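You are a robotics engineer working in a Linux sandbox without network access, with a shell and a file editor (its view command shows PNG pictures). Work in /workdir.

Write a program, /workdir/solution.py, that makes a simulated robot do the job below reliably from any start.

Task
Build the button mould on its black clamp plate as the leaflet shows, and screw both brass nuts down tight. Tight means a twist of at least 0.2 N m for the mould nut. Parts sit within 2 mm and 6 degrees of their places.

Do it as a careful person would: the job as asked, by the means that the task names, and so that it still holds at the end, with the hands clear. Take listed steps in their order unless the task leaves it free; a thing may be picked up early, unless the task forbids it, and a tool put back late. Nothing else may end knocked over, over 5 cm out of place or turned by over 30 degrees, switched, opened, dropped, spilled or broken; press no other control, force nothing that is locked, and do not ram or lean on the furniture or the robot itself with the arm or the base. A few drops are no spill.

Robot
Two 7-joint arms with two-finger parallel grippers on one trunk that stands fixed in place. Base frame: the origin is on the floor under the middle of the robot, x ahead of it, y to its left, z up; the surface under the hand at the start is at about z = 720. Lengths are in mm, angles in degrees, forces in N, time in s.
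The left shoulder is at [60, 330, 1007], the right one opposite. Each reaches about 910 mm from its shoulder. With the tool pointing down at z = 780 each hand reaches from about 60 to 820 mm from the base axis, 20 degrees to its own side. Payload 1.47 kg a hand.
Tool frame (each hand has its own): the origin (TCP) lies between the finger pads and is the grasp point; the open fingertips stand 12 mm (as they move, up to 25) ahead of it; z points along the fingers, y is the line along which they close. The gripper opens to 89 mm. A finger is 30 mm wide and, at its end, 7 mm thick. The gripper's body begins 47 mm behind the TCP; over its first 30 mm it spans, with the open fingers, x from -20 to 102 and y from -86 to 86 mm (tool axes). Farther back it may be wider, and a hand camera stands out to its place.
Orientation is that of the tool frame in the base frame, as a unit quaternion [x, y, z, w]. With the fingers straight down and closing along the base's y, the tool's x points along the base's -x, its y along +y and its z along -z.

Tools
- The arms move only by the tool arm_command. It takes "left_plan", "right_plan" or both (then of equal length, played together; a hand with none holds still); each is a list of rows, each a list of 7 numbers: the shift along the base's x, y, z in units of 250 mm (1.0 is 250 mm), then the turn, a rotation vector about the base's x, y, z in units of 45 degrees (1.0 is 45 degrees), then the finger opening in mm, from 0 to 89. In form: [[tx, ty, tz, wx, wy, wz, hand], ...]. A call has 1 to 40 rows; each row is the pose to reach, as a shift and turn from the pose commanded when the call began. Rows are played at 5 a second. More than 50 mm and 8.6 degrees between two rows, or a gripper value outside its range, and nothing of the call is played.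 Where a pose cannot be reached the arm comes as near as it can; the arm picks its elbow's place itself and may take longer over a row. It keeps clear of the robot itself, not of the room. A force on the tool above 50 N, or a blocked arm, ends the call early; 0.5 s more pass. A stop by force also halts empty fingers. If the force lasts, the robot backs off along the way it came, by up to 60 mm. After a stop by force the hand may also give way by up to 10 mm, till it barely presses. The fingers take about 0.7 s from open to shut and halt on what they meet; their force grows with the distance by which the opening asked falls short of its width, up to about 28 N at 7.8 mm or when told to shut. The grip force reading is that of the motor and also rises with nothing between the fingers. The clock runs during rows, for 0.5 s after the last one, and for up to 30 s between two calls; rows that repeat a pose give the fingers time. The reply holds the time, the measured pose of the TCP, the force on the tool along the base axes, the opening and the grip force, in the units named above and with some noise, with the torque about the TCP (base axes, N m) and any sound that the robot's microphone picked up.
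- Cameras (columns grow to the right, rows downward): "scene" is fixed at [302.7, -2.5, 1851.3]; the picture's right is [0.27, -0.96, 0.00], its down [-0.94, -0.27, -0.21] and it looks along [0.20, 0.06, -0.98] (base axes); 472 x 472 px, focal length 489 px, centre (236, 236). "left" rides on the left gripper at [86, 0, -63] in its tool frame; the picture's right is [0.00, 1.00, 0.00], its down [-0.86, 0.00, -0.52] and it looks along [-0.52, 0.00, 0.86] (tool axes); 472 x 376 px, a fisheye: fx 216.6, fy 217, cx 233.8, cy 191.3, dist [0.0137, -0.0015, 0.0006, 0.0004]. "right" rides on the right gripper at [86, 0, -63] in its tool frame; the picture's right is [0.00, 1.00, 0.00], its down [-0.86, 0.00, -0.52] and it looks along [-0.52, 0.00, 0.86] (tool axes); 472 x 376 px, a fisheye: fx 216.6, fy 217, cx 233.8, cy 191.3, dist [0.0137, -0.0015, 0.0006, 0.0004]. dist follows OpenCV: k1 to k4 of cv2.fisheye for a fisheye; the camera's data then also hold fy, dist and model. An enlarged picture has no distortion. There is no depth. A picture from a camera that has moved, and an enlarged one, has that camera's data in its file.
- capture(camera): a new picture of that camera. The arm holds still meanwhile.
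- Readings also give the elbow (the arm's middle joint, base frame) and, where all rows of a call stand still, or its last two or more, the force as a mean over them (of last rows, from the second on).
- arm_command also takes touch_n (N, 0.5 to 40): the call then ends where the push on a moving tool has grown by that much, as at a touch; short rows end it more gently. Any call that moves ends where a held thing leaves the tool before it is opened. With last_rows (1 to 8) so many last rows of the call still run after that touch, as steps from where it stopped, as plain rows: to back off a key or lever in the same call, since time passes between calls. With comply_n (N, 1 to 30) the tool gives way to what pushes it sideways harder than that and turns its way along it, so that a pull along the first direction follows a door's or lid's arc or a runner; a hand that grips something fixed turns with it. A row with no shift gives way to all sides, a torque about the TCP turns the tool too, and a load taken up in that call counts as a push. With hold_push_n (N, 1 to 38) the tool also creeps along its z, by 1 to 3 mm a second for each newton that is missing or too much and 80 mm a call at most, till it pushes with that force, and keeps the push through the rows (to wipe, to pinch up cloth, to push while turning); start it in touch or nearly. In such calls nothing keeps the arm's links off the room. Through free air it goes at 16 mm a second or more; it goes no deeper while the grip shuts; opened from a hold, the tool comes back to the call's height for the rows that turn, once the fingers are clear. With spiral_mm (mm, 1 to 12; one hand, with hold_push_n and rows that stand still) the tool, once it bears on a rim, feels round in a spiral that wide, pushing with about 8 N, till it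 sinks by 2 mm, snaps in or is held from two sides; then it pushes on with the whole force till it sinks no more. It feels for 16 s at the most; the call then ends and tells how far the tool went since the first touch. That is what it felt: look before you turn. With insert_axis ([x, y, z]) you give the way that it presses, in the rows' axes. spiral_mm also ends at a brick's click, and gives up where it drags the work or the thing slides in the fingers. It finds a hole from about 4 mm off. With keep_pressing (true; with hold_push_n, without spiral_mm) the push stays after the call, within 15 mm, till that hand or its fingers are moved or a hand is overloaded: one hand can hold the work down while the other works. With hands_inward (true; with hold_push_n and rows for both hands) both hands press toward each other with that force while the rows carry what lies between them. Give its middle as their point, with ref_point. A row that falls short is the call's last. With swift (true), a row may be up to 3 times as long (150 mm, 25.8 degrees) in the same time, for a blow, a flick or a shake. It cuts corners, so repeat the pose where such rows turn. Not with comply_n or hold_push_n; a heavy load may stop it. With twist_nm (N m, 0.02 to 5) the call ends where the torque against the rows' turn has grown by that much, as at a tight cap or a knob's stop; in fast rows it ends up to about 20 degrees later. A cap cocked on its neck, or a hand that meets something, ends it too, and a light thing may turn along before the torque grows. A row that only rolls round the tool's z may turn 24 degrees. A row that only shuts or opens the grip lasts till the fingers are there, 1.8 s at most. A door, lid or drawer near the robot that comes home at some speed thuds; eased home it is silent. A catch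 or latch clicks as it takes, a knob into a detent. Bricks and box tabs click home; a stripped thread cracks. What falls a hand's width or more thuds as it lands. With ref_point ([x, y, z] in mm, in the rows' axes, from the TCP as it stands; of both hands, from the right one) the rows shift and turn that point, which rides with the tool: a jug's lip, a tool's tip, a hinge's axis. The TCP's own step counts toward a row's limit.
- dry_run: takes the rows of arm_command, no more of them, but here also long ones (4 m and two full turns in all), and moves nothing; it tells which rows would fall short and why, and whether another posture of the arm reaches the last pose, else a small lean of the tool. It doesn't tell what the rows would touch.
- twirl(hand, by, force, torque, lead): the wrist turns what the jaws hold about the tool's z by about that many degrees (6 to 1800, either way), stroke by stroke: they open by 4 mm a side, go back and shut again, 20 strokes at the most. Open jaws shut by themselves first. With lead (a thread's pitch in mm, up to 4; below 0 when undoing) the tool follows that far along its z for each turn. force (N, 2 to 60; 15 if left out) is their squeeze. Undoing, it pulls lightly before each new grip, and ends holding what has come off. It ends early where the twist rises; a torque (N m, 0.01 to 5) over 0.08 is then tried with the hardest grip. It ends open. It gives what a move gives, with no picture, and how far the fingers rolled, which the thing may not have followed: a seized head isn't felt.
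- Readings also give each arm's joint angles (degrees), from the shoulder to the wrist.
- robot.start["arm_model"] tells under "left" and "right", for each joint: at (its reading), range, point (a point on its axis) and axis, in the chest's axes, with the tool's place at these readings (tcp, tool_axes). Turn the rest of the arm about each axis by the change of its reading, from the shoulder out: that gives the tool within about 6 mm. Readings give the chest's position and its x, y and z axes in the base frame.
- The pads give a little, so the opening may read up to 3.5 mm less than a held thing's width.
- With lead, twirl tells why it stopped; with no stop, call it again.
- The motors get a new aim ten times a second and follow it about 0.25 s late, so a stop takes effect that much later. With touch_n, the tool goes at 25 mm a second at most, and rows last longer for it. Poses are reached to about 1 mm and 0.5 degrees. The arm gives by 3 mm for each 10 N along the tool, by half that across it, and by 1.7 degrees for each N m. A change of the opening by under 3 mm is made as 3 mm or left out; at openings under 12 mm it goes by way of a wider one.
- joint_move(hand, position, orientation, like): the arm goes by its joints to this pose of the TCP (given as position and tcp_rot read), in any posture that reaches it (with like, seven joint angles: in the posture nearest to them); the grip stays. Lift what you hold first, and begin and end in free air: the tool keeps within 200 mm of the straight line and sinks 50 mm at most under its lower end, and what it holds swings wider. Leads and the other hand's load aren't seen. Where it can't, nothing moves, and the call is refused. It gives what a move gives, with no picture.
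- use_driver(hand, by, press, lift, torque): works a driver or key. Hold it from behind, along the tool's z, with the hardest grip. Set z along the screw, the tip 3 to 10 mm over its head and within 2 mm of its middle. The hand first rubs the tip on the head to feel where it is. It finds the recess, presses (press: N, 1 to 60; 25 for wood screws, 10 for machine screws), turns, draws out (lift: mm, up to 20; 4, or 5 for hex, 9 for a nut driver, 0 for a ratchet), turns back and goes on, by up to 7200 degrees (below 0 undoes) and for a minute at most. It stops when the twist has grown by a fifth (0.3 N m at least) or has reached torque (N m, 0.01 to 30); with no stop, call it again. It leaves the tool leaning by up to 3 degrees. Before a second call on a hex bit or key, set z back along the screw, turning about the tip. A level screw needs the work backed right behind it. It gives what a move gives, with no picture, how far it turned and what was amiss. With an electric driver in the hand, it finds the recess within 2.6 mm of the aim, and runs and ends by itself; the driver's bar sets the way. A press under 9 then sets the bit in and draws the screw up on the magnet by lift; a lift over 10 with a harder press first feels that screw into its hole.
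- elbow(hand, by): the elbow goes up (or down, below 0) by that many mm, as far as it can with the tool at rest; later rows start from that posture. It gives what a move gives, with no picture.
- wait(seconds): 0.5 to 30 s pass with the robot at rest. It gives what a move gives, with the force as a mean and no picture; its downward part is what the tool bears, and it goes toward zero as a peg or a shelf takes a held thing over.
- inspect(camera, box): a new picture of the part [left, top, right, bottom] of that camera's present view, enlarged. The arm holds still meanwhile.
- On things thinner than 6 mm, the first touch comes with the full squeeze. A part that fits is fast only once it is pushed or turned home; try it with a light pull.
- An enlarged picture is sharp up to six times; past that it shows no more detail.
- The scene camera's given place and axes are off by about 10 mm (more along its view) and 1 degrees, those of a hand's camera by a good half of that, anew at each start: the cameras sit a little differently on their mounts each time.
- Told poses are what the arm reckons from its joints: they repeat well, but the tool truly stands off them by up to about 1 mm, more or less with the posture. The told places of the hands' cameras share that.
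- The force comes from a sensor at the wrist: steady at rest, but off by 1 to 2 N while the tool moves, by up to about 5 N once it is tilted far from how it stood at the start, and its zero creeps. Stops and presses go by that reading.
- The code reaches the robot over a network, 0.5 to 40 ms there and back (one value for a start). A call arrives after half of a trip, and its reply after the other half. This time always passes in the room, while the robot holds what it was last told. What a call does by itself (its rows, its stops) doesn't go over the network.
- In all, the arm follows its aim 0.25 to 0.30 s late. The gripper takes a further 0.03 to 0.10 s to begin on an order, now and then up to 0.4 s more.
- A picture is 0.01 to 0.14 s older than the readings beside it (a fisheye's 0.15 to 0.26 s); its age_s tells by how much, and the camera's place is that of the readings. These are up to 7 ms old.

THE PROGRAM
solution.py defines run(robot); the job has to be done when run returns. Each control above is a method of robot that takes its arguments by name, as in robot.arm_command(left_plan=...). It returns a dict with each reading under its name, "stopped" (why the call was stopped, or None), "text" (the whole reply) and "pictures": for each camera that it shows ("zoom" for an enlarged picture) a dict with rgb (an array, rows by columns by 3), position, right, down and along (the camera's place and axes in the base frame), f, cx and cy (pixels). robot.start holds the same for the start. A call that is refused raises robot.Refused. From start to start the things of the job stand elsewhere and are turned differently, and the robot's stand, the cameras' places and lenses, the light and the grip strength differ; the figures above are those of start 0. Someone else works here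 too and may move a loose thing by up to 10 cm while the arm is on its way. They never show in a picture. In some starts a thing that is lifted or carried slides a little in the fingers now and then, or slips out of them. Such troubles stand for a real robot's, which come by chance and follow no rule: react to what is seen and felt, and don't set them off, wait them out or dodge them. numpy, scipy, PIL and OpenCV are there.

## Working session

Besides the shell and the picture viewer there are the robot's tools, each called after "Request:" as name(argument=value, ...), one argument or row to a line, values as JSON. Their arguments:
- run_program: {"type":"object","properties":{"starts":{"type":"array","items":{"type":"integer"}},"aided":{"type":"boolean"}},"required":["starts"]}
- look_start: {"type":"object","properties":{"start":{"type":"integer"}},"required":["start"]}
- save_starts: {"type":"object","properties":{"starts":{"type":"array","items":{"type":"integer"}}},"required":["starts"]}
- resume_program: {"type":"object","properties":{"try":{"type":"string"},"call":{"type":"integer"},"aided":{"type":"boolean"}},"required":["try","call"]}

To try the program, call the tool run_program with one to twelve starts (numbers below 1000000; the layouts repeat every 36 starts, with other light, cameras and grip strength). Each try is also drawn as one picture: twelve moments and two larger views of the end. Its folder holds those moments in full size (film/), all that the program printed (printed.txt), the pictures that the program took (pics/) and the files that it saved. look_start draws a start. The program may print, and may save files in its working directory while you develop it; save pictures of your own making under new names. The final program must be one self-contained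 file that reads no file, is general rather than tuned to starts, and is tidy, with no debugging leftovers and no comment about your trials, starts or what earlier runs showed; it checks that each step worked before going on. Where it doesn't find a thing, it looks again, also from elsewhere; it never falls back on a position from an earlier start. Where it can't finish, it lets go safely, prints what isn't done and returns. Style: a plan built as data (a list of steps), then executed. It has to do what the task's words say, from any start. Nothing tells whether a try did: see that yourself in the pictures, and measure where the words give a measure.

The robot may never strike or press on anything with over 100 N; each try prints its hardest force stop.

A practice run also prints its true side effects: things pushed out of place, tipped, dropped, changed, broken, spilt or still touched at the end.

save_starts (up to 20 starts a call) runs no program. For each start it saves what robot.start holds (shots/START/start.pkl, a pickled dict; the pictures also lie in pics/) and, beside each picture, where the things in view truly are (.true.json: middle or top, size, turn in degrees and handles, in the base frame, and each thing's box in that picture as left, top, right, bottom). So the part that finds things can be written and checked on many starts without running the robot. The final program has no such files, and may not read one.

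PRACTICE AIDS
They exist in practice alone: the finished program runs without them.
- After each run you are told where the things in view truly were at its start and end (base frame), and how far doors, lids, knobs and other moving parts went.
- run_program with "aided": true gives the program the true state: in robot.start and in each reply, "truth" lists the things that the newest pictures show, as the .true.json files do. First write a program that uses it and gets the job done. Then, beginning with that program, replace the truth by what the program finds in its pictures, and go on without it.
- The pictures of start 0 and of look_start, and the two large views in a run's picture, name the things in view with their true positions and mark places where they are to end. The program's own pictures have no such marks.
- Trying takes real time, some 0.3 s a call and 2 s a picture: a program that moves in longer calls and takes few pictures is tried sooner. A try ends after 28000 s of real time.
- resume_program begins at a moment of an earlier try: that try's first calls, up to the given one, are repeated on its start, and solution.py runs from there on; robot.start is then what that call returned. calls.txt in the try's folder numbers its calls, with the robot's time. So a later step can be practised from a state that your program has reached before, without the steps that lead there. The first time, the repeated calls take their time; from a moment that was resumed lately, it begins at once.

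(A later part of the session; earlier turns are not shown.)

```bash
cd /workdir && cat src/e_bench.py src/f_planner.py
```

```text
# ------------------------------------------------------------------------------------- bench

WHOLE_TABLE = np.array([[240, -580], [950, 580]])
STATIONS = ((400, 410), (400, 140), (750, 140), (750, 410))


class Bench:
    """What stands where on the table, and the ways to find that out."""

    def __init__(self, robot):
        self.arms, self.refused = [Arm(robot, side) for side in SIDES], robot.Refused
        self.mould = CLAMP.shape    # with the parts that are in, in the clamp plate's frame
        self.clamp = {}             # its pose as each arm has it
        self.fixtures, self.loose, self.leaflet, self.rack = [], [], None, None
        self.todo, self.move, self.grip = list(PLAN), None, None
        self.failed, self.refuted = [], []      # poses of the tool and things that led to trouble

    def scenery(self, arm, but=None):
        return self.mould.moved(self.clamp[arm]) + together(
            thing for thing in self.fixtures + self.loose if thing is not but)

    def use(self, arm):
        for other in self.arms:
            if other is not arm:
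                self.fly(other, other.home)
                other.straighten()

    def pulled_back(self, arm, tool, spare=12):
        """This pose, or the nearest one toward the shoulder that is in reach and off the leaflet."""
        back = pose(np.append((arm.shoulder - tool[:3, 3])[:2], 0) / norm((arm.shoulder - tool[:3, 3])[:2]) * 8)
        for _ in range(40):
            if arm.spare_reach(tool) > spare and (
                    self.leaflet is None or self.leaflet.shape.distance(carry(tool, HAND_SKIN)).min() > spare):
                break
            tool = back @ tool
        return tool

    def fly(self, arm, target, height=TRAVEL_Z, **options):
        """Up, across and, ready to stop at a touch, down."""
        if norm(untwist(inv(arm.aim) @ target)) < 1:
            return
        up, over = (raised(tool, max(0, height - tool[2, 3])) for tool in (arm.aim, target))
        arm.move(*(self.pulled_back(arm, tool, 2) for tool in (up, *arm.line(up, over, 45))), **options)
        if height > target[2, 3]:
            arm.move(target, step=5, touch_n=8, rest=2)

    def scan(self, arm, point, yaw=0.0):
        """Four enlarged pictures from high over a point."""
        point = np.append(point[:2], TABLE)
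        self.fly(arm, self.pulled_back(arm, overhead(point, 340, yaw, 15)), opening=89)
        return [arm.look(square(corner, 125)) for corner in square(point, 80)]

    def survey(self, shift=0):
        views = []
        for arm in self.arms:
            self.use(arm)
            own = [view for x, y in STATIONS for view in self.scan(arm, (x - shift, arm.sign * (y - shift)))]
            arm.table_chroma = np.median([chroma(view.rgb[::8, ::8]) for view in own], axis=(0, 1, 2))
            views += own
        return views

    def calibrate(self, arm, clamp):
        """Views of the clamp plate from all round tell how the camera sits on the hand."""
        self.use(arm)
        marks = CLAMP.shape.edges[::12, 0]
        seen = []

        def misses(x):
            return np.concatenate([x[:6] / [6, 6, 6, .7, .7, .7]] + [
                (carry(told @ twist(x[:6]) @ plate_pose, marks) - carry(upright(*x[6:8], yaw=x[8]), marks)).ravel() / 2
                for told, plate_pose in seen])
        x = np.r_[np.zeros(6), clamp[:2, 3], heading(clamp[:, 0])]
        for roll, lean, aside in ((-110, 0, 0), (-70, 15, 70), (-30, 30, -70), (0, 5, 70),
                                  (30, 25, 70), (70, 10, -70), (110, 0, 0)):
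            axes = tool_axes(heading(clamp[:3, 3] - arm.shoulder) + roll, lean)
            tool = pose(clamp[:3, 3] - axes @ carry(CAMERA, (aside, -55, 230)), axes)
            self.fly(arm, self.pulled_back(arm, raised(tool, max(0, TRAVEL_Z - tool[2, 3]))), rest=3)
            view = arm.look(grown(carry(clamp, marks), 15))
            guesses = sightings([view], CLAMP, x[6:8] - 30, x[6:8] + 30, x[8] + np.arange(-4.5, 5, 1.5))[:2]
            fits = [fit([view], CLAMP.shape, guess.pose, [5, 5, 12, 1, 1, 2], 9) for _, guess in guesses]
            found, share = max(fits, key=lambda result: result[1], default=(None, 0))
            if share > 0.6:
                seen.append((view.told, inv(view.camera) @ found))
                x = least_squares(misses, x, loss='soft_l1', f_scale=0.4).x
                arm.mount, clamp = twist(x[:6]), upright(*x[6:8], yaw=x[8])
        if len(seen) < 4:
            raise Trouble('the clamp plate was not seen clearly')
        self.clamp[arm] = clamp

    def find_fixtures(self, views):
        self.fixtures = []
        for kind in (LEAFLET, RACK, STAND):
            yaws = np.arange(-125, -55, 1.0) if kind is LEAFLET else None
            rated = []
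            for score, thing in self.free(sightings(views, kind, *WHOLE_TABLE, yaws), 3):
                radius = 15 if kind is LEAFLET else 4
                near = [view for view in views if view.shows(thing.shape.edges[:, 0]).any()]
                thing.pose, share = fit(near, kind.shape, thing.pose, [radius, 4, 0, 0, 0, 1], radius)
                rated.append((score * (1 + share), thing))
            if not rated:
                raise Trouble(f'the {kind.name} was not found')
            self.fixtures.append(max(rated, key=lambda entry: entry[0])[1])
            self.leaflet = self.fixtures[0]
        self.rack = self.fixtures[1]

    def free(self, seen, count, but=None):
        """The first sightings that do not lie in something that is already known."""
        known = self.scenery(self.arms[0], but)
        if self.leaflet:
            known += Shape(solids=(between((-225, 0, -10), (225, 400, 300)),)).moved(self.leaflet.pose)
        return list(itertools.islice((entry for entry in seen if not entry[1].overlaps(known)), count))

    def missing(self, part):
        return sum(step.kind is part for step in self.todo) - sum(thing.kind.part is part for thing in self.loose)

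    def flat_tops(self, low, high):
        """Where a dropped part may lie, between two corners: corners and height."""
        for solid in self.scenery(self.arms[0]).solids:
            skin = solid.skin()
            start, end = np.maximum(low, skin[:, :2].min(0)), np.minimum(high, skin[:, :2].max(0))
            if solid.half[:2].min() > 12 and solid.frame[2, 2] > 0.99 and (end - start).min() > 10:
                yield start, end, skin[:, 2].max()

    def candidates(self, views, part, low, high, dropped):
        seen, count = [], 3 if part.size > 20 else 5
        if part is PIN:
            pins = (Thing(PIN, self.rack.pose @ pose((x, 0, 4))) for x in (72, 24, -24, -72))
            seen += [(0.6, pin) for pin in pins]
        for kind in [part] * (part is not PIN) + [kind for kind in FALLEN if kind.part is part and dropped]:
            seen += self.free(sightings(views, kind, low, high), count)
            for start, end, floor in self.flat_tops(low, high) if dropped else ():
                seen += self.free(sightings(views, kind, start, end, floor=floor), 2)
        return [(score, thing) for score, thing in seen if score > 0.2]

    def take_stock(self, views, low, high, dropped=False):
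        """Confirms the loose parts between two corners and finds the missing ones, the large first."""
        def inside(thing):
            return (low < thing.pose[:2, 3]).all() and (thing.pose[:2, 3] < high).all()

        def merit(score, share, thing):
            doubts = sum(other.kind is thing.kind and gap(other.pose, thing.pose) < 5 for other in self.refuted)
            return score * share ** 2 / 2 ** (2 * doubts + (thing.pose[2, 3] > TABLE + 6))
        self.loose = [thing for thing in self.loose
                      if not inside(thing) or settle(views, thing, hiding=self.near(thing)) > 0.5]
        parts = [part for part in dict.fromkeys(step.kind for step in self.todo) if self.missing(part)]
        for large in (True, False):
            rated = [(score, settle(views, thing, hiding=self.near(thing)), thing)
                     for part in parts if (part.size > 20) == large
                     for score, thing in self.candidates(views, part, low, high, dropped)]
            rated.sort(key=lambda entry: -merit(*entry))
            if dropped and rated: log('  rated', [(t.kind.name, round(a, 2), round(b, 2), *np.round(untwist(t.pose)[[0, 1, 2, 5]]).astype(int).tolist()) for a, b, t in rated[:7]])  #DEV
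            for score, share, thing in rated:
                if (share > 0.42 and score * share > 0.18 and self.missing(thing.kind.part)
                        and self.free([(score, thing)], 1, thing.kind is PIN and self.rack)):
                    self.loose.append(thing)

    def look_round(self, point):
        point, arm = point[:2], self.arms[int(point[1] < 0)]
        self.use(arm)
        self.take_stock(self.scan(arm, point), point - 150, point + 150, dropped=True)

    def look_everywhere(self, shift):
        views = self.survey(shift)
        if settle(views, self.rack) < 0.35:
            self.loose = [thing for thing in self.loose if thing.kind is not PIN]
            self.find_fixtures(views)
        self.take_stock(views, *WHOLE_TABLE, dropped=True)

    def near(self, thing, arm=None):
        """What stands close enough to a thing to hide it or to be in the hand's way."""
        solids = self.scenery(arm or self.arms[0], thing).solids
        return Shape(solids=tuple(solid for solid in solids if solid.distance(thing.top[None])[0] < 170))

    def explore(self):
        for shift in (0, 60, -40):
            views = self.survey(shift)
            seen = [entry for arm in self.arms for entry in
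                    sightings([view for view in views if view.arm is arm], CLAMP, *WHOLE_TABLE)[:2]]
            for _, clamp in sorted(seen, key=lambda entry: -entry[0])[:1]:
                try:
                    for arm in self.arms[::-1]:
                        self.calibrate(arm, clamp.pose)
                    self.find_fixtures(views)
                    return self.take_stock(views, *WHOLE_TABLE)
                except Trouble as trouble:
                    print(f'Looking again: {trouble}.')
        raise Trouble('the clamp plate, the rack or the leaflet was not found')


# ----------------------------------------------------------------------------------- planner

PLAY = 9.0      # how much wider than a part the fingers stand before and after a grip
LEANS = (0, 10, 20, 30)
BACKHAND = -30  # the lean at which a fallen part is taken up


@dataclass(eq=False)
class Move:
    """A way for one hand to take a thing from its pose to a seat."""
    cost: float = np.inf
    arm: Arm = None
    thing: Thing = None
    start: np.ndarray = None    # the thing's pose, turned to suit the hand as far as its shape allows
    seat: np.ndarray = None
    hold: np.ndarray = None     # the tool's pose in the thing's frame
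    width: float = 0            # between the fingers


def hold_at(kind, lean, shift, width):
    """The tool's pose in a part's frame, with the fingers' lowest corner at the height kind.tips."""
    axes = tool_axes(0, lean)
    return pose([shift, 0, kind.tips + 15 * abs(axes[2, 0])] - fingertip(width) * axes[:, 2], axes)


def holds(kind, leans):
    """Ways to hold a part: the cost, the tool's pose in the part's frame, and the width."""
    shifts = (0, 6) if not kind.symmetry else (0, -6, 6) if kind.size < 40 else (0, -6, 6, -12, 12, -20, 20)
    sides = [(0, kind.width)] + [(90, 26)] * (kind is RISER)
    for lean, shift, (yaw, width) in itertools.product(leans, shifts, sides):
        slope = np.radians(lean)
        bite = kind.height - kind.tips - (0 if kind.symmetry else 15 * np.sin(slope) - shift * np.tan(slope))
        if bite > 3.5:
            cost = lean / 8 + (shift / 8) ** 2 + 20 / bite
            yield cost, upright(0, 0, 0, yaw) @ hold_at(kind, lean, shift, width), width


def strain(arm, tool, rise):
    """The cost of a pose for the arm, which also has to stand that much higher."""
    spare, roll = min(arm.spare_reach(tool), arm.spare_reach(raised(tool, rise))), abs(arm.roll(tool))
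    lean = lean_of(tool)
    if spare < 4 or roll > (135 if lean < -5 else 95 if lean > 35 else 160) or (lean > 35 and spare > 430):
        return np.inf
    return (max(0, 35 - spare) / 8) ** 2 + (roll / 100) ** 4


def crowding(arm, tool, gripper, cloud):
    """The cost of what stands close to the hand."""
    lowest = carry(tool, gripper.solids[6].skin())[:, 2].min()
    if lowest < TABLE + 0.5 or norm(cloud - arm.wrist(tool), axis=1).min() < WRIST_RADIUS + 10:
        return np.inf
    cloud = cloud[(cloud[:, 2] > lowest - 2) & (norm(cloud[:, :2] - tool[:2, 3], axis=1) < 220)]
    distance = gripper.distance(carry(inv(tool), cloud))
    if distance.min(initial=9) < 1.7:
        return np.inf
    return (7 - distance[cloud[:, 2] > lowest].min(initial=7)) ** 2 / 2


def easiest(bench, arm, places, hold, width, cloud, rise):
    """Of these poses of a part, the one that suits a hold best, after its cost."""
    def rating(tool):
        return strain(arm, tool, rise) + 4 * sum(norm(untwist(inv(other) @ tool)) < 25 for other in bench.failed)
    gripper = hand(width + PLAY, width)
    best, choice = np.inf, None
    for cost, place in sorted(((rating(place @ hold), place) for place in places), key=lambda entry: entry[0]):
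        if cost >= best:
            break
        cost += crowding(arm, place @ hold, gripper, cloud)
        if cost < best:
            best, choice = cost, place
    return best, choice


def best_move(bench, thing, ways, seats, rise=CARRY_Z - TABLE):
    """The easiest of these ways to hold a thing and take it to one of the poses that seats(arm) gives."""
    best, ways = Move(), sorted(ways, key=lambda way: way[0])
    for arm in bench.arms:
        cloud = bench.scenery(arm, thing).skin()
        above = cloud[cloud[:, 2] > thing.pose[2, 3] + 0.5]
        for cost, hold, width in ways:
            if cost >= best.cost:
                break
            taking, start = easiest(bench, arm, thing.kind.alike(thing.pose), hold, width, above,
                                    CARRY_Z - thing.pose[2, 3])
            if cost + taking < best.cost:
                giving, seat = easiest(bench, arm, seats(arm), hold, width, cloud, rise)
                if cost + taking + giving < best.cost:
                    best = Move(cost + taking + giving, arm, thing, start, seat, hold, width)
    return best


def cheapest(moves):
    return min(moves, key=lambda move: move.cost, default=Move())


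def free_spots(bench, thing, count=4):
    """Poses on the table, in easy reach of both hands and well apart, that leave a thing most room."""
    kind = thing.kind
    spots = [upright(x, y, yaw=yaw) for x in range(340, 600, 15) for y in range(-240, 241, 15)
             for yaw in (np.arange(-60, 91, 30) if kind.symmetry else (0,))]
    outline = np.vstack([kind.shape.edges[::10, 0], [(0, side * (kind.width / 2 + 18), 0) for side in (-1, 0, 1)]])
    points = np.array([carry(spot, outline * (1, 1, 0) + (0, 0, 5)) for spot in spots])
    room = bench.scenery(bench.arms[0], thing).distance(points.reshape(-1, 3)).reshape(len(spots), -1).min(1)
    worth = np.minimum(room, 45) - np.array([gap(spot, upright(480, 0)) for spot in spots]) / 20
    chosen = []
    for i in np.argsort(-worth):
        if room[i] > 4 and len(chosen) < count and all(gap(spots[i], spot) > 40 for spot in chosen):
            chosen.append(spots[i])
    return chosen


def best_fit(bench, thing, step):
    """The easiest way to take a part to its seat."""
    kind = step.kind
    return best_move(bench, thing, holds(kind, (0,) if kind is NUT else LEANS),
                     lambda arm: kind.alike(bench.clamp[arm] @ pose(step.seat)), CARRY_Z - TABLE - step.seat[2])


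def best_shift(bench, thing):
    """The easiest way to put a thing where there is room round it."""
    spots = [place for spot in free_spots(bench, thing) for place in thing.kind.alike(spot)]
    if isinstance(thing.kind, Fallen):      # with its top toward the robot or to a side, for a backhand grip
        spots = [upright(*spot[:2, 3], yaw=yaw) for spot in spots for yaw in (-120, -90, -60, 60, 90, 120)]
    return best_move(bench, thing, holds(thing.kind, (*LEANS, 40, 50)), lambda arm: spots)


def best_lift(bench, thing):
    """The easiest way to stand a fallen part up."""
    kind = thing.kind
    hold, tilt = hold_at(kind, BACKHAND, kind.ahead, kind.width), twist([0, 0, 0, 0, -kind.lift, 0])
    lowest = min(carry(tilt, kind.shape.skin())[:, 2].min(),
                 carry(tilt @ hold, hand(kind.width + PLAY).solids[6].skin())[:, 2].min() - 1)
    spots = [place @ raised(tilt, -lowest) for spot in free_spots(bench, Thing(kind.part, thing.pose), 6)
             for place in PILLAR.alike(spot)]
    return best_move(bench, thing, [(0, hold, kind.width)], lambda arm: spots)
```

```bash
cd /workdir && cat src/g_skills.py; cat dev/hooks.py dev/build.py dev/ed.py dev/stock.py dev/lib.py dev/mont.py
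```

```text
# ------------------------------------------------------------------------------------ skills

TIGHT, AIMED_TWIST = 0.2, 0.28      # N m
PITCH = 1.25


class Grip:
    """A part in the fingers."""

    def __init__(self, arm, thing, width):
        self.arm, self.thing, self.kind, self.width = arm, thing, thing.kind, width
        self.taken_at = arm.tool
        self.held = inv(arm.tool) @ thing.pose

    @property
    def pose(self):
        return self.arm.tool @ self.held

    def holds(self):
        return self.arm.asked == 0 and self.arm.opening > self.width / 2

    def tool_for(self, place):
        return place @ inv(self.held)

    def carrying_height(self, place):
        return CARRY_Z + self.tool_for(place)[2, 3] - carry(place, self.kind.shape.skin())[:, 2].min()

    def measure(self):
        """Looks how the part sits in the fingers."""
        view = self.arm.look(grown(carry(self.pose, self.kind.shape.edges[:, 0]), 12))
        guess, turns = view.tool @ self.held, bool(self.kind.symmetry)
        found, share = fit([view], self.kind.shape, guess, [1, 1, 0, 0, 0, 2 * turns], 2)
        slid, share2 = fit([view], self.kind.shape, guess, [2, .3, 3, .3, 3, turns], 5)
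        log('  in hand', untwist(inv(guess) @ found)[[0, 1, 5]], round(share, 2), 'free', untwist(inv(guess) @ slid), round(share2, 2), self.arm.opening); show(view, 'hand', (self.kind.shape, found))  #DEV
        if gap(found, guess) > 1.5 or share < 0.7 * share2:
            log('  SLID?'); show(view, 'slid', (self.kind.shape, slid))  #DEV
            found, share = slid, share2
        if share < 0.3:
            raise Trouble(f'the {self.kind.name} is not in the fingers as it should be')
        self.held = inv(view.tool) @ found


def look_down(bench, arm, thing, tool, height=TRAVEL_Z, margin=20, **options):
    """A view from straight above a thing, with the hand turned as in that pose."""
    yaw = heading(tool[:, 0])
    point = thing.top + carry(upright(0, 0, 0, yaw), (thing.kind.size / 3, 0, 0))
    above = overhead(point, 0, yaw, max(0, lean_of(tool)))
    above[2, 3] = max(height, thing.top[2] + 60)
    bench.fly(arm, bench.pulled_back(arm, above), height, rest=3, **options)
    return arm.look(grown(thing.shape.edges[:, 0], margin))


def take(bench, move):
    """Finds a part exactly and grips it."""
    arm, thing, kind = move.arm, move.thing, move.thing.kind
    bench.use(arm)
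    bench.move = move
    thing.pose, near = move.start, bench.near(thing, arm)
    view = look_down(bench, arm, thing, thing.pose @ move.hold, opening=89)
    share = settle([view], thing, 4, near)
    log('  overhead', untwist(inv(move.start) @ thing.pose)[[0, 1, 5]], round(share, 2)); show(view, 'over', (kind.shape, thing.pose))  #DEV
    if share < 0.45:
        bench.refuted.append(Thing(kind, move.start))
        bench.loose.remove(thing)
        raise Trouble(f'the {kind.name} is not where it was')
    first = thing.pose
    bench.fly(arm, raised(first @ move.hold, kind.height - kind.tips + 10), opening=move.width + PLAY)
    view = arm.look(grown(thing.shape.edges[:, 0], 8))
    share = settle([view], thing, 2, near)
    log('  hover', untwist(inv(first) @ thing.pose)[[0, 1, 5]], round(share, 2)); show(view, 'hover', (kind.shape, thing.pose))  #DEV
    if share < 0.35 or gap(first, thing.pose) > 3:
        raise Trouble(f'the {kind.name} has moved')
    tool = thing.pose @ move.hold
    ray = thing.top - view.camera[:3, 3]
    ray /= ray[2]
    thing.pose = pose(ray * ((first - thing.pose)[:2, 3] @ ray[:2]) / (ray @ ray)) @ thing.pose
    if arm.go(tool, step=3, touch_n=4):
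        log('  TOUCH at grip', untwist(inv(tool) @ arm.tool), arm.force)  #DEV
        arm.move(raised(arm.aim, 1.5))
        if arm.tool[2, 3] > tool[2, 3] + 3.5:
            raise Trouble(f'something is in the way of the fingers at the {kind.name}')
    arm.fingers(0)
    log('  shut', arm.opening, untwist(inv(tool) @ arm.tool), arm.force, arm.moment)  #DEV
    if not -4.5 < arm.opening - move.width < 2:
        arm.fingers(move.width + PLAY)
        raise Trouble(f'the fingers missed the {kind.name}')
    bench.grip = Grip(arm, thing, move.width)
    bench.loose.remove(thing)
    bench.grip.measure()
    return bench.grip


def lift(grip):
    grip.arm.move(raised(grip.arm.aim, 15), step=5, rest=0)


def bring(bench, grip, place):
    """Carries a part over everything and down to a pose, and looks how it then sits."""
    bench.fly(grip.arm, grip.tool_for(place), grip.carrying_height(place), rest=3)
    grip.measure()


def lower(arm, tool, enough):
    """Goes down to a pose, pushing lightly and then feeling round where the part catches;
    tells whether it came within that height of it."""
    def down():
        arm.go(raised(arm.aim, tool[2, 3] - 3 - arm.aim[2, 3]), step=1.3, touch_n=6, rest=0)

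    def push():
        arm.press(9, rows=5)

    def feel_round():
        arm.press(6, spiral_mm=3)
        arm.aim = arm.tool
    for way in (down, push, down, feel_round, down, feel_round, down):
        way()
        log('   ', way.__name__, (arm.tool - tool)[:3, 3], arm.force, arm.moment)  #DEV
        if arm.tool[2, 3] - tool[2, 3] < enough:
            return True
    return False


def let_go(bench):
    """Opens the fingers and lifts them off the part."""
    grip, bench.grip = bench.grip, None
    arm, kind = grip.arm, grip.kind
    grip.thing.pose = grip.pose
    arm.fingers(grip.width + PLAY)
    arm.move(raised(arm.aim, kind.height - kind.tips + 10), step=6, rest=3)


def set_down(bench, move):
    """Takes a thing to another place on the table."""
    grip = take(bench, move)
    lift(grip)
    bring(bench, grip, raised(move.seat, 10))
    tool = grip.tool_for(move.seat)
    grip.arm.go(raised(tool, 5))
    grip.arm.go(raised(tool, -5), step=1.3, touch_n=3, rest=0)
    log('    set down', (grip.arm.tool - tool)[:3, 3], grip.arm.force)  #DEV
    let_go(bench)
    return grip.thing.pose


def shift(bench, move):
    place = set_down(bench, move)
    bench.loose.append(Thing(move.thing.kind, upright(*place[:2, 3], yaw=heading(place[:, 0]))))


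def stand_up(bench, move):
    kind = move.thing.kind
    foot = (set_down(bench, move) @ kind.rest)[:3, 3]
    bench.loose.append(Thing(kind.part, upright(*foot[:2], yaw=heading(move.seat[:, 1]) - 90)))
    bench.look_round(foot)


def insert(bench, grip, step, seat):
    """Lowers a held part to its seat, or a nut onto its thread."""
    arm, kind = grip.arm, grip.kind
    rise, clamp = step.entry - step.seat[2], bench.clamp[arm]
    for trust in (0.6, 1, 0):
        lift(grip)
        place = clamp @ seat
        view = look_down(bench, arm, Thing(kind, place), grip.tool_for(place), grip.carrying_height(place), 40)
        hiding = kind.shape.moved(grip.pose)
        found, share = fit([view], bench.mould, clamp, [1, 1, 0, 0, 0, .3], 2.5, hiding)
        log('  mould', untwist(inv(clamp) @ found)[[0, 1, 5]], round(share, 2), 'at point', (found @ seat - place)[:2, 3]); show(view, 'mould', (bench.mould, found), hiding=hiding)  #DEV
        if share > 0.5:
            place = blend(place, found @ seat, trust)
        bring(bench, grip, raised(place, rise + 8))
        tool = grip.tool_for(place)
        arm.move(raised(tool, rise + 4))
        if lower(arm, tool, rise - 3 if kind is NUT else 2):
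            return
    raise Trouble(f'the {kind.name} does not go in')


def tighten(arm, tool):
    """Turns the nut on in small steps with the hardest grip; gives the greatest twist that it bore."""
    arm.move(tool @ twist([0, 0, 0, 0, 0, -35]))
    idle = np.mean([arm.rest().moment[2] for _ in range(3)])
    arm.fingers(0)
    borne = []
    for angle in np.arange(-32, 36, 3):
        arm.play([tool @ twist([0, 0, 0, 0, 0, angle])] * 2)
        borne.append(arm.moment[2] - idle)
        if borne[-1] > AIMED_TWIST:
            break
    log('  tighten', round(idle, 3), np.array(borne))  #DEV
    arm.fingers(NUT.width + PLAY)
    return max(borne)


def screw_down(arm, tool):
    """Runs the nut down its stud till it bears, then tightens it."""
    for margin in (0.04, 0.04, 0.04, 0.04, 0.02, 0.01, 0):
        reply = arm.take(arm.robot.twirl(hand=arm.side, by=1800, force=15, torque=0.07, lead=PITCH))
        log('  twirl', reply['fingers rolled'], reply['strokes'], reply['stopped'], arm.tool[:3, 3], arm.joints[6], arm.opening)  #DEV
        arm.aim, arm.asked = arm.tool, arm.opening
        if reply['stopped'] and tighten(arm, tool) > TIGHT + margin:
            return
    raise Trouble('the nut does not get tight')


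def locate(bench, move, step):
    """Looks from two sides where a part rests on its way into the mould; None if it is not there."""
    arm, kind = move.arm, step.kind
    thing, rise = Thing(kind, move.seat), step.entry - step.seat[2]
    way_in = np.vstack([carry(raised(move.seat, by), kind.shape.edges[:, 0]) for by in (0, rise / 2)])
    views = [arm.look(grown(way_in, 10)), look_down(bench, arm, thing, move.seat @ move.hold)]
    spread, best = [1.5, 1.5, 2, 1.5, 1.5, bool(kind.symmetry)], 0.45
    for by in np.arange(0, rise + 4, 4):
        found, share = fit(views, kind.shape, raised(move.seat, by), spread, 3, bench.mould.moved(bench.clamp[arm]))
        log('  check', by, untwist(inv(move.seat) @ found), round(share, 2)); by or show(views[0], 'check', (kind.shape, found), hiding=bench.mould.moved(bench.clamp[arm]))  #DEV
        if share > best:
            thing.pose, best = found, share
        if share > 0.7:
            break
    return thing if best > 0.45 else None


def is_home(place, seat, slack):
    off = untwist(inv(seat) @ place) / slack
    return norm(off[:2]) < 1.5 and abs(off[2]) < 2.3 and norm(off[3:]) < 3.5


def free_hand(bench):
    """Puts a part that is still held back where it was, or else straight down, and lets it go."""
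    grip, bench.grip = bench.grip, None
    if grip is None:
        return
    arm = grip.arm
    if grip.holds():
        try:
            bench.fly(arm, raised(grip.taken_at, 12), grip.carrying_height(grip.thing.pose))
        except Trouble as trouble:
            print(f'Setting the {grip.kind.name} down on the spot: {trouble}.')
        arm.go(raised(arm.aim, min(grip.taken_at[2, 3], TABLE + 40) - 5 - arm.aim[2, 3]), step=2, touch_n=4)
    grip.thing.pose = grip.pose
    arm.fingers(grip.width + PLAY)


# ----------------------------------------------------------------------------------- the job

ATTEMPTS = 9


def choose(bench, step):
    """The move that does a step, after standing up and shifting whatever is needed for it."""
    for _ in range(6):
        things = [thing for thing in bench.loose if thing.kind.part is step.kind]
        things = [thing for thing in things if thing.astray] or things
        if not things:
            raise Trouble(f'no {step.kind.name} was found')
        move = cheapest(best_fit(bench, thing, step) for thing in things if thing.kind is step.kind)
        if move.cost < 20:
            return move
        lifting = cheapest(best_lift(bench, thing) for thing in things if thing.kind is not step.kind)
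        shifting = cheapest(best_shift(bench, thing) for thing in things)
        log('CHOICE', round(move.cost, 1), round(lifting.cost, 1), round(shifting.cost, 1))  #DEV
        if move.cost < min(lifting.cost, shifting.cost + 10):
            return move
        if lifting.cost < shifting.cost + 20:
            log('LIFT', lifting.thing.kind.name, lifting.arm.side, untwist(lifting.start), 'to', untwist(lifting.seat)[:3], 'roll', round(lifting.arm.roll(lifting.start @ lifting.hold)), round(lifting.arm.roll(lifting.seat @ lifting.hold)))  #DEV
            stand_up(bench, lifting)
            continue
        if shifting.arm is None:
            others = sorted(bench.loose, key=lambda other: other.shape.distance(things[0].shape.skin()).min())
            shifting = cheapest(best_shift(bench, other) for other in others[1:3])
        if shifting.arm is None:
            break
        log('SHIFT', shifting.thing.kind.name, shifting.arm.side, untwist(shifting.start)[[0, 1, 5]], 'lean', round(lean_of(shifting.hold)), 'to', untwist(shifting.seat)[[0, 1, 5]])  #DEV
        shift(bench, shifting)
    raise Trouble(f'no hand can get at the {step.kind.name}')


def carry_out(bench, step, slack):
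    move = choose(bench, step)
    arm, kind = move.arm, step.kind
    log('STEP', step.kind.name, step.seat, arm.side, round(move.cost, 1), untwist(move.start)[[0, 1, 2, 5]], 'lean', round(lean_of(move.hold)), 'hold', move.hold[:3, 3], 'yaw at seat', round(heading(move.seat[:, 0])))  #DEV
    seat = inv(bench.clamp[arm]) @ move.seat
    grip = take(bench, move)
    if kind is not NUT or gap(move.start, move.seat) > 3:
        insert(bench, grip, step, seat)
    if kind is NUT:
        screw_down(arm, grip.tool_for(move.seat))
    let_go(bench)
    thing = locate(bench, move, step)
    if thing is None:
        raise Trouble(f'the {kind.name} is not in the mould')
    if not is_home(thing.pose, move.seat, slack):
        bench.loose.append(thing)
        raise Trouble(f'the {kind.name} is not home')


def recover(bench, step, attempt):
    """Frees the hand and finds the parts again; tells whether the step's part has slid home."""
    move, bench.move = bench.move, None
    if move:
        bench.failed.append((move.seat if bench.grip and bench.grip.holds() else move.start) @ move.hold)
        free_hand(bench)
        seat = bench.clamp[move.arm] @ pose(step.seat)
        if bench.missing(step.kind) and gap(move.seat, seat) < 1 and gap(move.thing.pose, seat) < 110:
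            bench.fly(move.arm, raised(move.seat @ move.hold, CARRY_Z - seat[2, 3]), opening=89)
            thing = locate(bench, move, step)
            if thing and step.kind is not NUT and is_home(thing.pose, move.seat, 1):
                return True
            if thing:
                bench.loose.append(thing)
        bench.look_round(move.thing.pose[:3, 3])
    if not move or any(bench.missing(other.kind) for other in bench.todo):
        bench.look_everywhere((-40, 0, 60)[attempt % 3])
    return False


def build(bench, step):
    """Does one step of the plan, mending what goes wrong on the way."""
    bench.move = None
    for attempt in range(ATTEMPTS):
        try:
            if not (attempt and recover(bench, step, attempt)):
                carry_out(bench, step, slack=1 + attempt / 8)
            return
        except (Trouble, bench.refused) as trouble:
            print(f'Trouble with the {step.kind.name}: {trouble}.')
            log('TROUBLE', trouble)  #DEV
    raise Trouble(f'the {step.kind.name} could not be fitted')


def run(robot):
    bench = Bench(robot)
    try:
        if not restore(bench):  #DEV
            bench.explore()
        while bench.todo:
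            checkpoint(bench)  #DEV
            step = bench.todo[0]
            build(bench, step)
            bench.mould += step.kind.shape.moved(pose(step.seat))
            bench.todo.pop(0)
    except (Trouble, robot.Refused) as trouble:
        print(f'Giving up: {trouble}.')
        log('GIVING UP', trouble)  #DEV
    try:
        free_hand(bench)
        bench.use(None)
    except (Trouble, robot.Refused) as trouble:
        print(f'The hands are not parked: {trouble}.')
    for step in bench.todo:
        print(f'Not done: the {step.kind.name} at {step.seat} on the clamp plate.')
    if not bench.todo:
        print('The mould is built and both nuts are tight.')


# ---- dev hooks
import json, os, pickle, time, traceback
np.set_printoptions(precision=2, suppress=True, linewidth=200)
CFG = json.loads('''@CFG@''')
LOGF = open('log.txt', 'w'); ST = dict(calls=0, clock=0.0, pics=0, truth=None, t0=time.time()); VIEWS = []
os.makedirs('ov', exist_ok=True)
def log(*a): print(f"[{ST['calls']} {ST['clock']:.0f}]", *a, file=LOGF, flush=True)
def show(view, tag, *items, hiding=Shape()):
    im = view.rgb.copy(); sc = 1.5
    im = cv2.resize(im, None, fx=sc, fy=sc, interpolation=cv2.INTER_CUBIC)
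    for sh, T in items:
        e = sh.visible(carry(inv(T), view.camera[:3, 3])); X = carry(T, e[:, 0]); X = X[view.clear(X, hiding)]
        for u in (view.pixels(carry(inv(view.camera), X)) + .5) * sc - .5:
            cv2.circle(im, (int(round(u[0] * 8)), int(round(u[1] * 8))), 5, (0, 255, 255), -1, cv2.LINE_AA, 3)
    cv2.imwrite(f"ov/{view.call:04d}_{tag}.jpg", im[..., ::-1], [cv2.IMWRITE_JPEG_QUALITY, 88])
_vi = View.__init__
def _view_init(self, picture, arm):
    _vi(self, picture, arm); self.call = ST['calls']; self.pic, self.at, self.opening = picture, arm.tool, arm.opening
    VIEWS.append(dict({k: v for k, v in picture.items() if k != 'rgb'}, call=self.call, side=arm.side, opening=arm.opening, mount=arm.mount, tool=arm.tool))
View.__init__ = _view_init
class Spy:
    def __init__(s, r): s.r = r; s.start = r.start; s.Refused = r.Refused
    def __getattr__(s, n):
        def call(**k):
            ST['calls'] += 1
            reply = getattr(s.r, n)(**k)
            ST['clock'] = reply.get('clock', ST['clock'])
            if reply.get('truth'): ST['truth'] = reply['truth']
            txt = reply['text']
            if reply.get('stopped') and 'as much as was asked' not in str(reply['stopped']) and 'bears again' not in str(reply['stopped']): log('    !stopped', n, reply['stopped'])
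            for key in reply:
                if 'sound' in key or 'heard' in key: log('    !sound', reply[key])
            print(ST['calls'], n, txt, file=RAW, flush=True)
            return reply
        return call
RAW = open('raw.txt', 'w')
KINDS = {k.name: k for k in [CLAMP, RACK, STAND, LEAFLET] + [s.kind for s in PLAN]}
KINDS.update({i: k for i, k in enumerate(FALLEN)})
def _key(k): return FALLEN.index(k) if k in FALLEN else k.name
def checkpoint(b):
    pickle.dump(dict(arms=[(a.mount, a.table_chroma, a.aim, a.asked, b.clamp[a], a.tool, a.opening, a.joints) for a in b.arms],
                     fixtures=[(t.kind.name, t.pose) for t in b.fixtures], loose=[(_key(t.kind), t.pose) for t in b.loose],
                     done=len(PLAN) - len(b.todo), calls=ST['calls']), open(f"state_{len(PLAN) - len(b.todo):02d}.pkl", 'wb'))
    log('checkpoint', len(PLAN) - len(b.todo), 'real', round(time.time() - ST['t0']), 'cpu', round(time.process_time()))
    if len(PLAN) - len(b.todo) >= CFG.get('stop', 99): raise SystemError('dev stop')
def restore(b):
    if not CFG.get('state'): return False
    s = pickle.load(open(CFG['state'], 'rb'))
    for a, v in zip(b.arms, s['arms']): a.mount, a.table_chroma, a.aim, a.asked, b.clamp[a] = v[:5]
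    b.fixtures = [Thing(KINDS[k], p) for k, p in s['fixtures']]; b.leaflet, b.rack = b.fixtures[:2]
    b.loose = [Thing(KINDS[k], p) for k, p in s['loose']]; b.todo = PLAN[s['done']:]; ST['calls'] = s['calls']
    for st in PLAN[:s['done']]: b.mould = b.mould + st.kind.shape.moved(pose(st.seat))
    return True
def truth(robot, side, *names):
    t = robot.capture(camera=side).get('truth') or []
    return [(x['name'], x['centre'], x.get('yaw'), x.get('tilt')) for x in t if any(n in x['name'] for n in names) and 'centre' in x]
_cal = Bench.calibrate
def _calibrate(self, arm, clamp):
    _cal(self, arm, clamp); log('calibrated', arm.side, untwist(arm.mount), untwist(self.clamp[arm]))
Bench.calibrate = _calibrate
_ts = Bench.take_stock
def _take_stock(self, *a, **k):
    old = list(self.loose); _ts(self, *a, **k)
    log('stock', len(self.loose), 'of', len(self.todo), 'gone', [t.kind.name for t in old if t not in self.loose], 'new', [(t.kind.name, *np.round(untwist(t.pose)[[0, 1, 5]]).astype(int).tolist()) for t in self.loose if t not in old])
    if k: pickle.dump(dict(views=[(v.pic, v.arm.side, v.at, v.opening) for v in a[0]], box=a[1:], old=[(_key(t.kind), t.pose) for t in old], done=len(PLAN) - len(self.todo)), open(f"stock_{ST['calls']:04d}.pkl", 'wb'))
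Bench.take_stock = _take_stock
_run = run
def run(robot):
    if CFG.get('state'):
        s0 = pickle.load(open(os.path.dirname(CFG['state']) + '/start.pkl', 'rb'))
        for k in ('pictures', 'arm_model', 'chest position'): robot.start[k] = s0[k]
    pickle.dump(dict(robot.start), open('start.pkl', 'wb'))
    try:
        if CFG.get('exp'): exec(open(CFG['exp']).read(), globals()); exp(Spy(robot))
        else: _run(Spy(robot))
    except Exception as e:
        log(traceback.format_exc()); print('EXC', repr(e))
        try: robot.inspect(camera='scene', box=[120, 100, 380, 360])
        except Exception: pass
    log('end real', round(time.time() - ST['t0']), 'cpu', round(time.process_time()))
    pickle.dump(VIEWS, open('views.pkl', 'wb'))
"""build.py final | dev [json cfg]"""
import glob, sys, json, pickle
src = ''.join(open(f).read() for f in sorted(glob.glob('/workdir/src/*.py')))
if sys.argv[1] == 'final':
    out = ''.join(l for l in src.replace("        if not restore(bench):  #DEV\n    ", "").splitlines(True) if not l.rstrip().endswith('#DEV'))
else:
    cfg = json.loads(sys.argv[2]) if len(sys.argv) > 2 else {}
    out = src + open('/workdir/dev/hooks.py').read().replace('@CFG@', json.dumps(cfg))
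    if cfg.get('state'): print('resume at call', pickle.load(open(cfg['state'], 'rb'))['calls'])
compile(out, 'solution.py', 'exec')
open('/workdir/solution.py', 'w').write(out); print(len(out.splitlines()), 'lines')
def sub(f,a,b):
    f='/workdir/src/'+f if not f.startswith(('/','dev')) else f
    s=open(f).read(); assert s.count(a)==1,(f,a,s.count(a)); open(f,'w').write(s.replace(a,b))
def cut(f,a,b,new):
    f='/workdir/src/'+f if not f.startswith(('/','dev')) else f
    s=open(f).read(); i=s.index(a); j=s.index(b,i+1) if b else len(s); open(f,'w').write(s[:i]+new+s[j:])
exec(open('/workdir/dev/lib.py').read())
KINDS={k.name:k for k in [CLAMP,RACK,STAND,LEAFLET]+[s.kind for s in PLAN]}; KINDS.update(dict(enumerate(FALLEN)))
def log(*a): print(*a)
def show(*a,**k): pass
class FakeRobot:
    Refused=KeyError
    def __init__(s,start): s.start=start
def bench_of(state):
    import os
    s=pickle.load(open(state,'rb')); b=Bench(FakeRobot(pickle.load(open(os.path.dirname(state)+'/start.pkl','rb'))))
    for a,v in zip(b.arms,s['arms']): a.mount,a.table_chroma,a.aim,a.asked,b.clamp[a]=v[:5]
    b.fixtures=[Thing(KINDS[k],p) for k,p in s['fixtures']]; b.leaflet,b.rack=b.fixtures[:2]
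    b.loose=[Thing(KINDS[k],p) for k,p in s['loose']]; b.todo=PLAN[s['done']:]
    for st in PLAN[:s['done']]: b.mould=b.mould+st.kind.shape.moved(pose(st.seat))
    return b
def views_of(b,f):
    d=pickle.load(open(f,'rb')); V=[]
    for pic,side,at,op in d['views']:
        a=b.arms[SIDES.index(side)]; a.tool,a.opening=at,op; V.append(View(pic,a))
    return V,d
def crops(V,thing,half=35,n=4,out=220,overlay=True,hiding=Shape()):
    ims=[]
    for v in V:
        if v.shows(thing.top[None],20)[0]:
            c=carry(inv(v.camera),(thing.top+thing.pose[:3,3])/2); u=v.pixels(c); r=half*v.focal/c[2]; s=out/(2*r)
            M=np.array([[s,0,out/2-s*u[0]],[0,s,out/2-s*u[1]]]); im=cv2.warpAffine(v.rgb,M,(out,out),flags=cv2.INTER_CUBIC)
            if overlay:
                e=thing.kind.shape.visible(carry(inv(thing.pose),v.camera[:3,3])); X=carry(thing.pose,e[:,0]); X=X[v.clear(X,hiding)]
                for p in v.pixels(carry(inv(v.camera),X))@M[:,:2].T+M[:,2]: cv2.circle(im,(int(p[0]*8),int(p[1]*8)),5,(0,255,255),-1,cv2.LINE_AA,3)
            ims.append(im)
    return (ims+[np.zeros((out,out,3),np.uint8)]*n)[:n]
import glob,pickle,sys,time
sys.path.insert(0,'/workdir/dev')
from mont import mont
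for f in sorted(glob.glob('/workdir/src/*.py')): exec(compile(open(f).read(),f,'exec'))
np.set_printoptions(precision=2,suppress=True,linewidth=170)
class FakeArm:
    def __init__(s,side): s.side=side; s.mount=np.eye(4); s.opening=89.
def load(run):
    P,T=pickle.load(open(f'/workdir/runs/{run}/pics.pkl','rb'))
    arms={s:FakeArm(s) for s in SIDES}; V=[]
    for p in P:
        a=arms[p.get('side','left')]; a.opening=p.get('opening',89.); v=View(p,a); v.tag=p.get('tag'); V.append(v)
    return V,arms,T
def draw(v,items,scale=1.,hiding=Shape(),color=(0,255,255)):
    im=cv2.resize(v.rgb,None,fx=scale,fy=scale,interpolation=cv2.INTER_CUBIC)
    for sh,T in items:
        e=sh.visible(carry(inv(T),v.camera[:3,3])); X=carry(T,e[:,0]); X=X[v.clear(X,hiding)]
        for u in (v.pixels(carry(inv(v.camera),X))+.5)*scale-.5:
            cv2.circle(im,(int(round(u[0]*8)),int(round(u[1]*8))),5,color,-1,cv2.LINE_AA,3)
    return im
import sys, numpy as np
from PIL import Image, ImageDraw
def mont(files, out, cols=3, scale=1.0, label=True):
    ims=[Image.open(f).convert('RGB') if isinstance(f,str) else Image.fromarray(f) for f in files]
    if scale!=1: ims=[i.resize((int(i.width*scale),int(i.height*scale)),Image.LANCZOS) for i in ims]
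    w=max(i.width for i in ims); h=max(i.height for i in ims)
    rows=(len(ims)+cols-1)//cols
    M=Image.new('RGB',(w*min(cols,len(ims)),h*rows))
    for k,i in enumerate(ims):
        M.paste(i,((k%cols)*w,(k//cols)*h))
        if label and isinstance(files[k],str): ImageDraw.Draw(M).text(((k%cols)*w+3,(k//cols)*h+3),files[k].split('/')[-1],fill=(0,255,255))
    M.save(out)
if __name__=='__main__':
    mont(sys.argv[4:], sys.argv[1], int(sys.argv[2]), float(sys.argv[3]))
```

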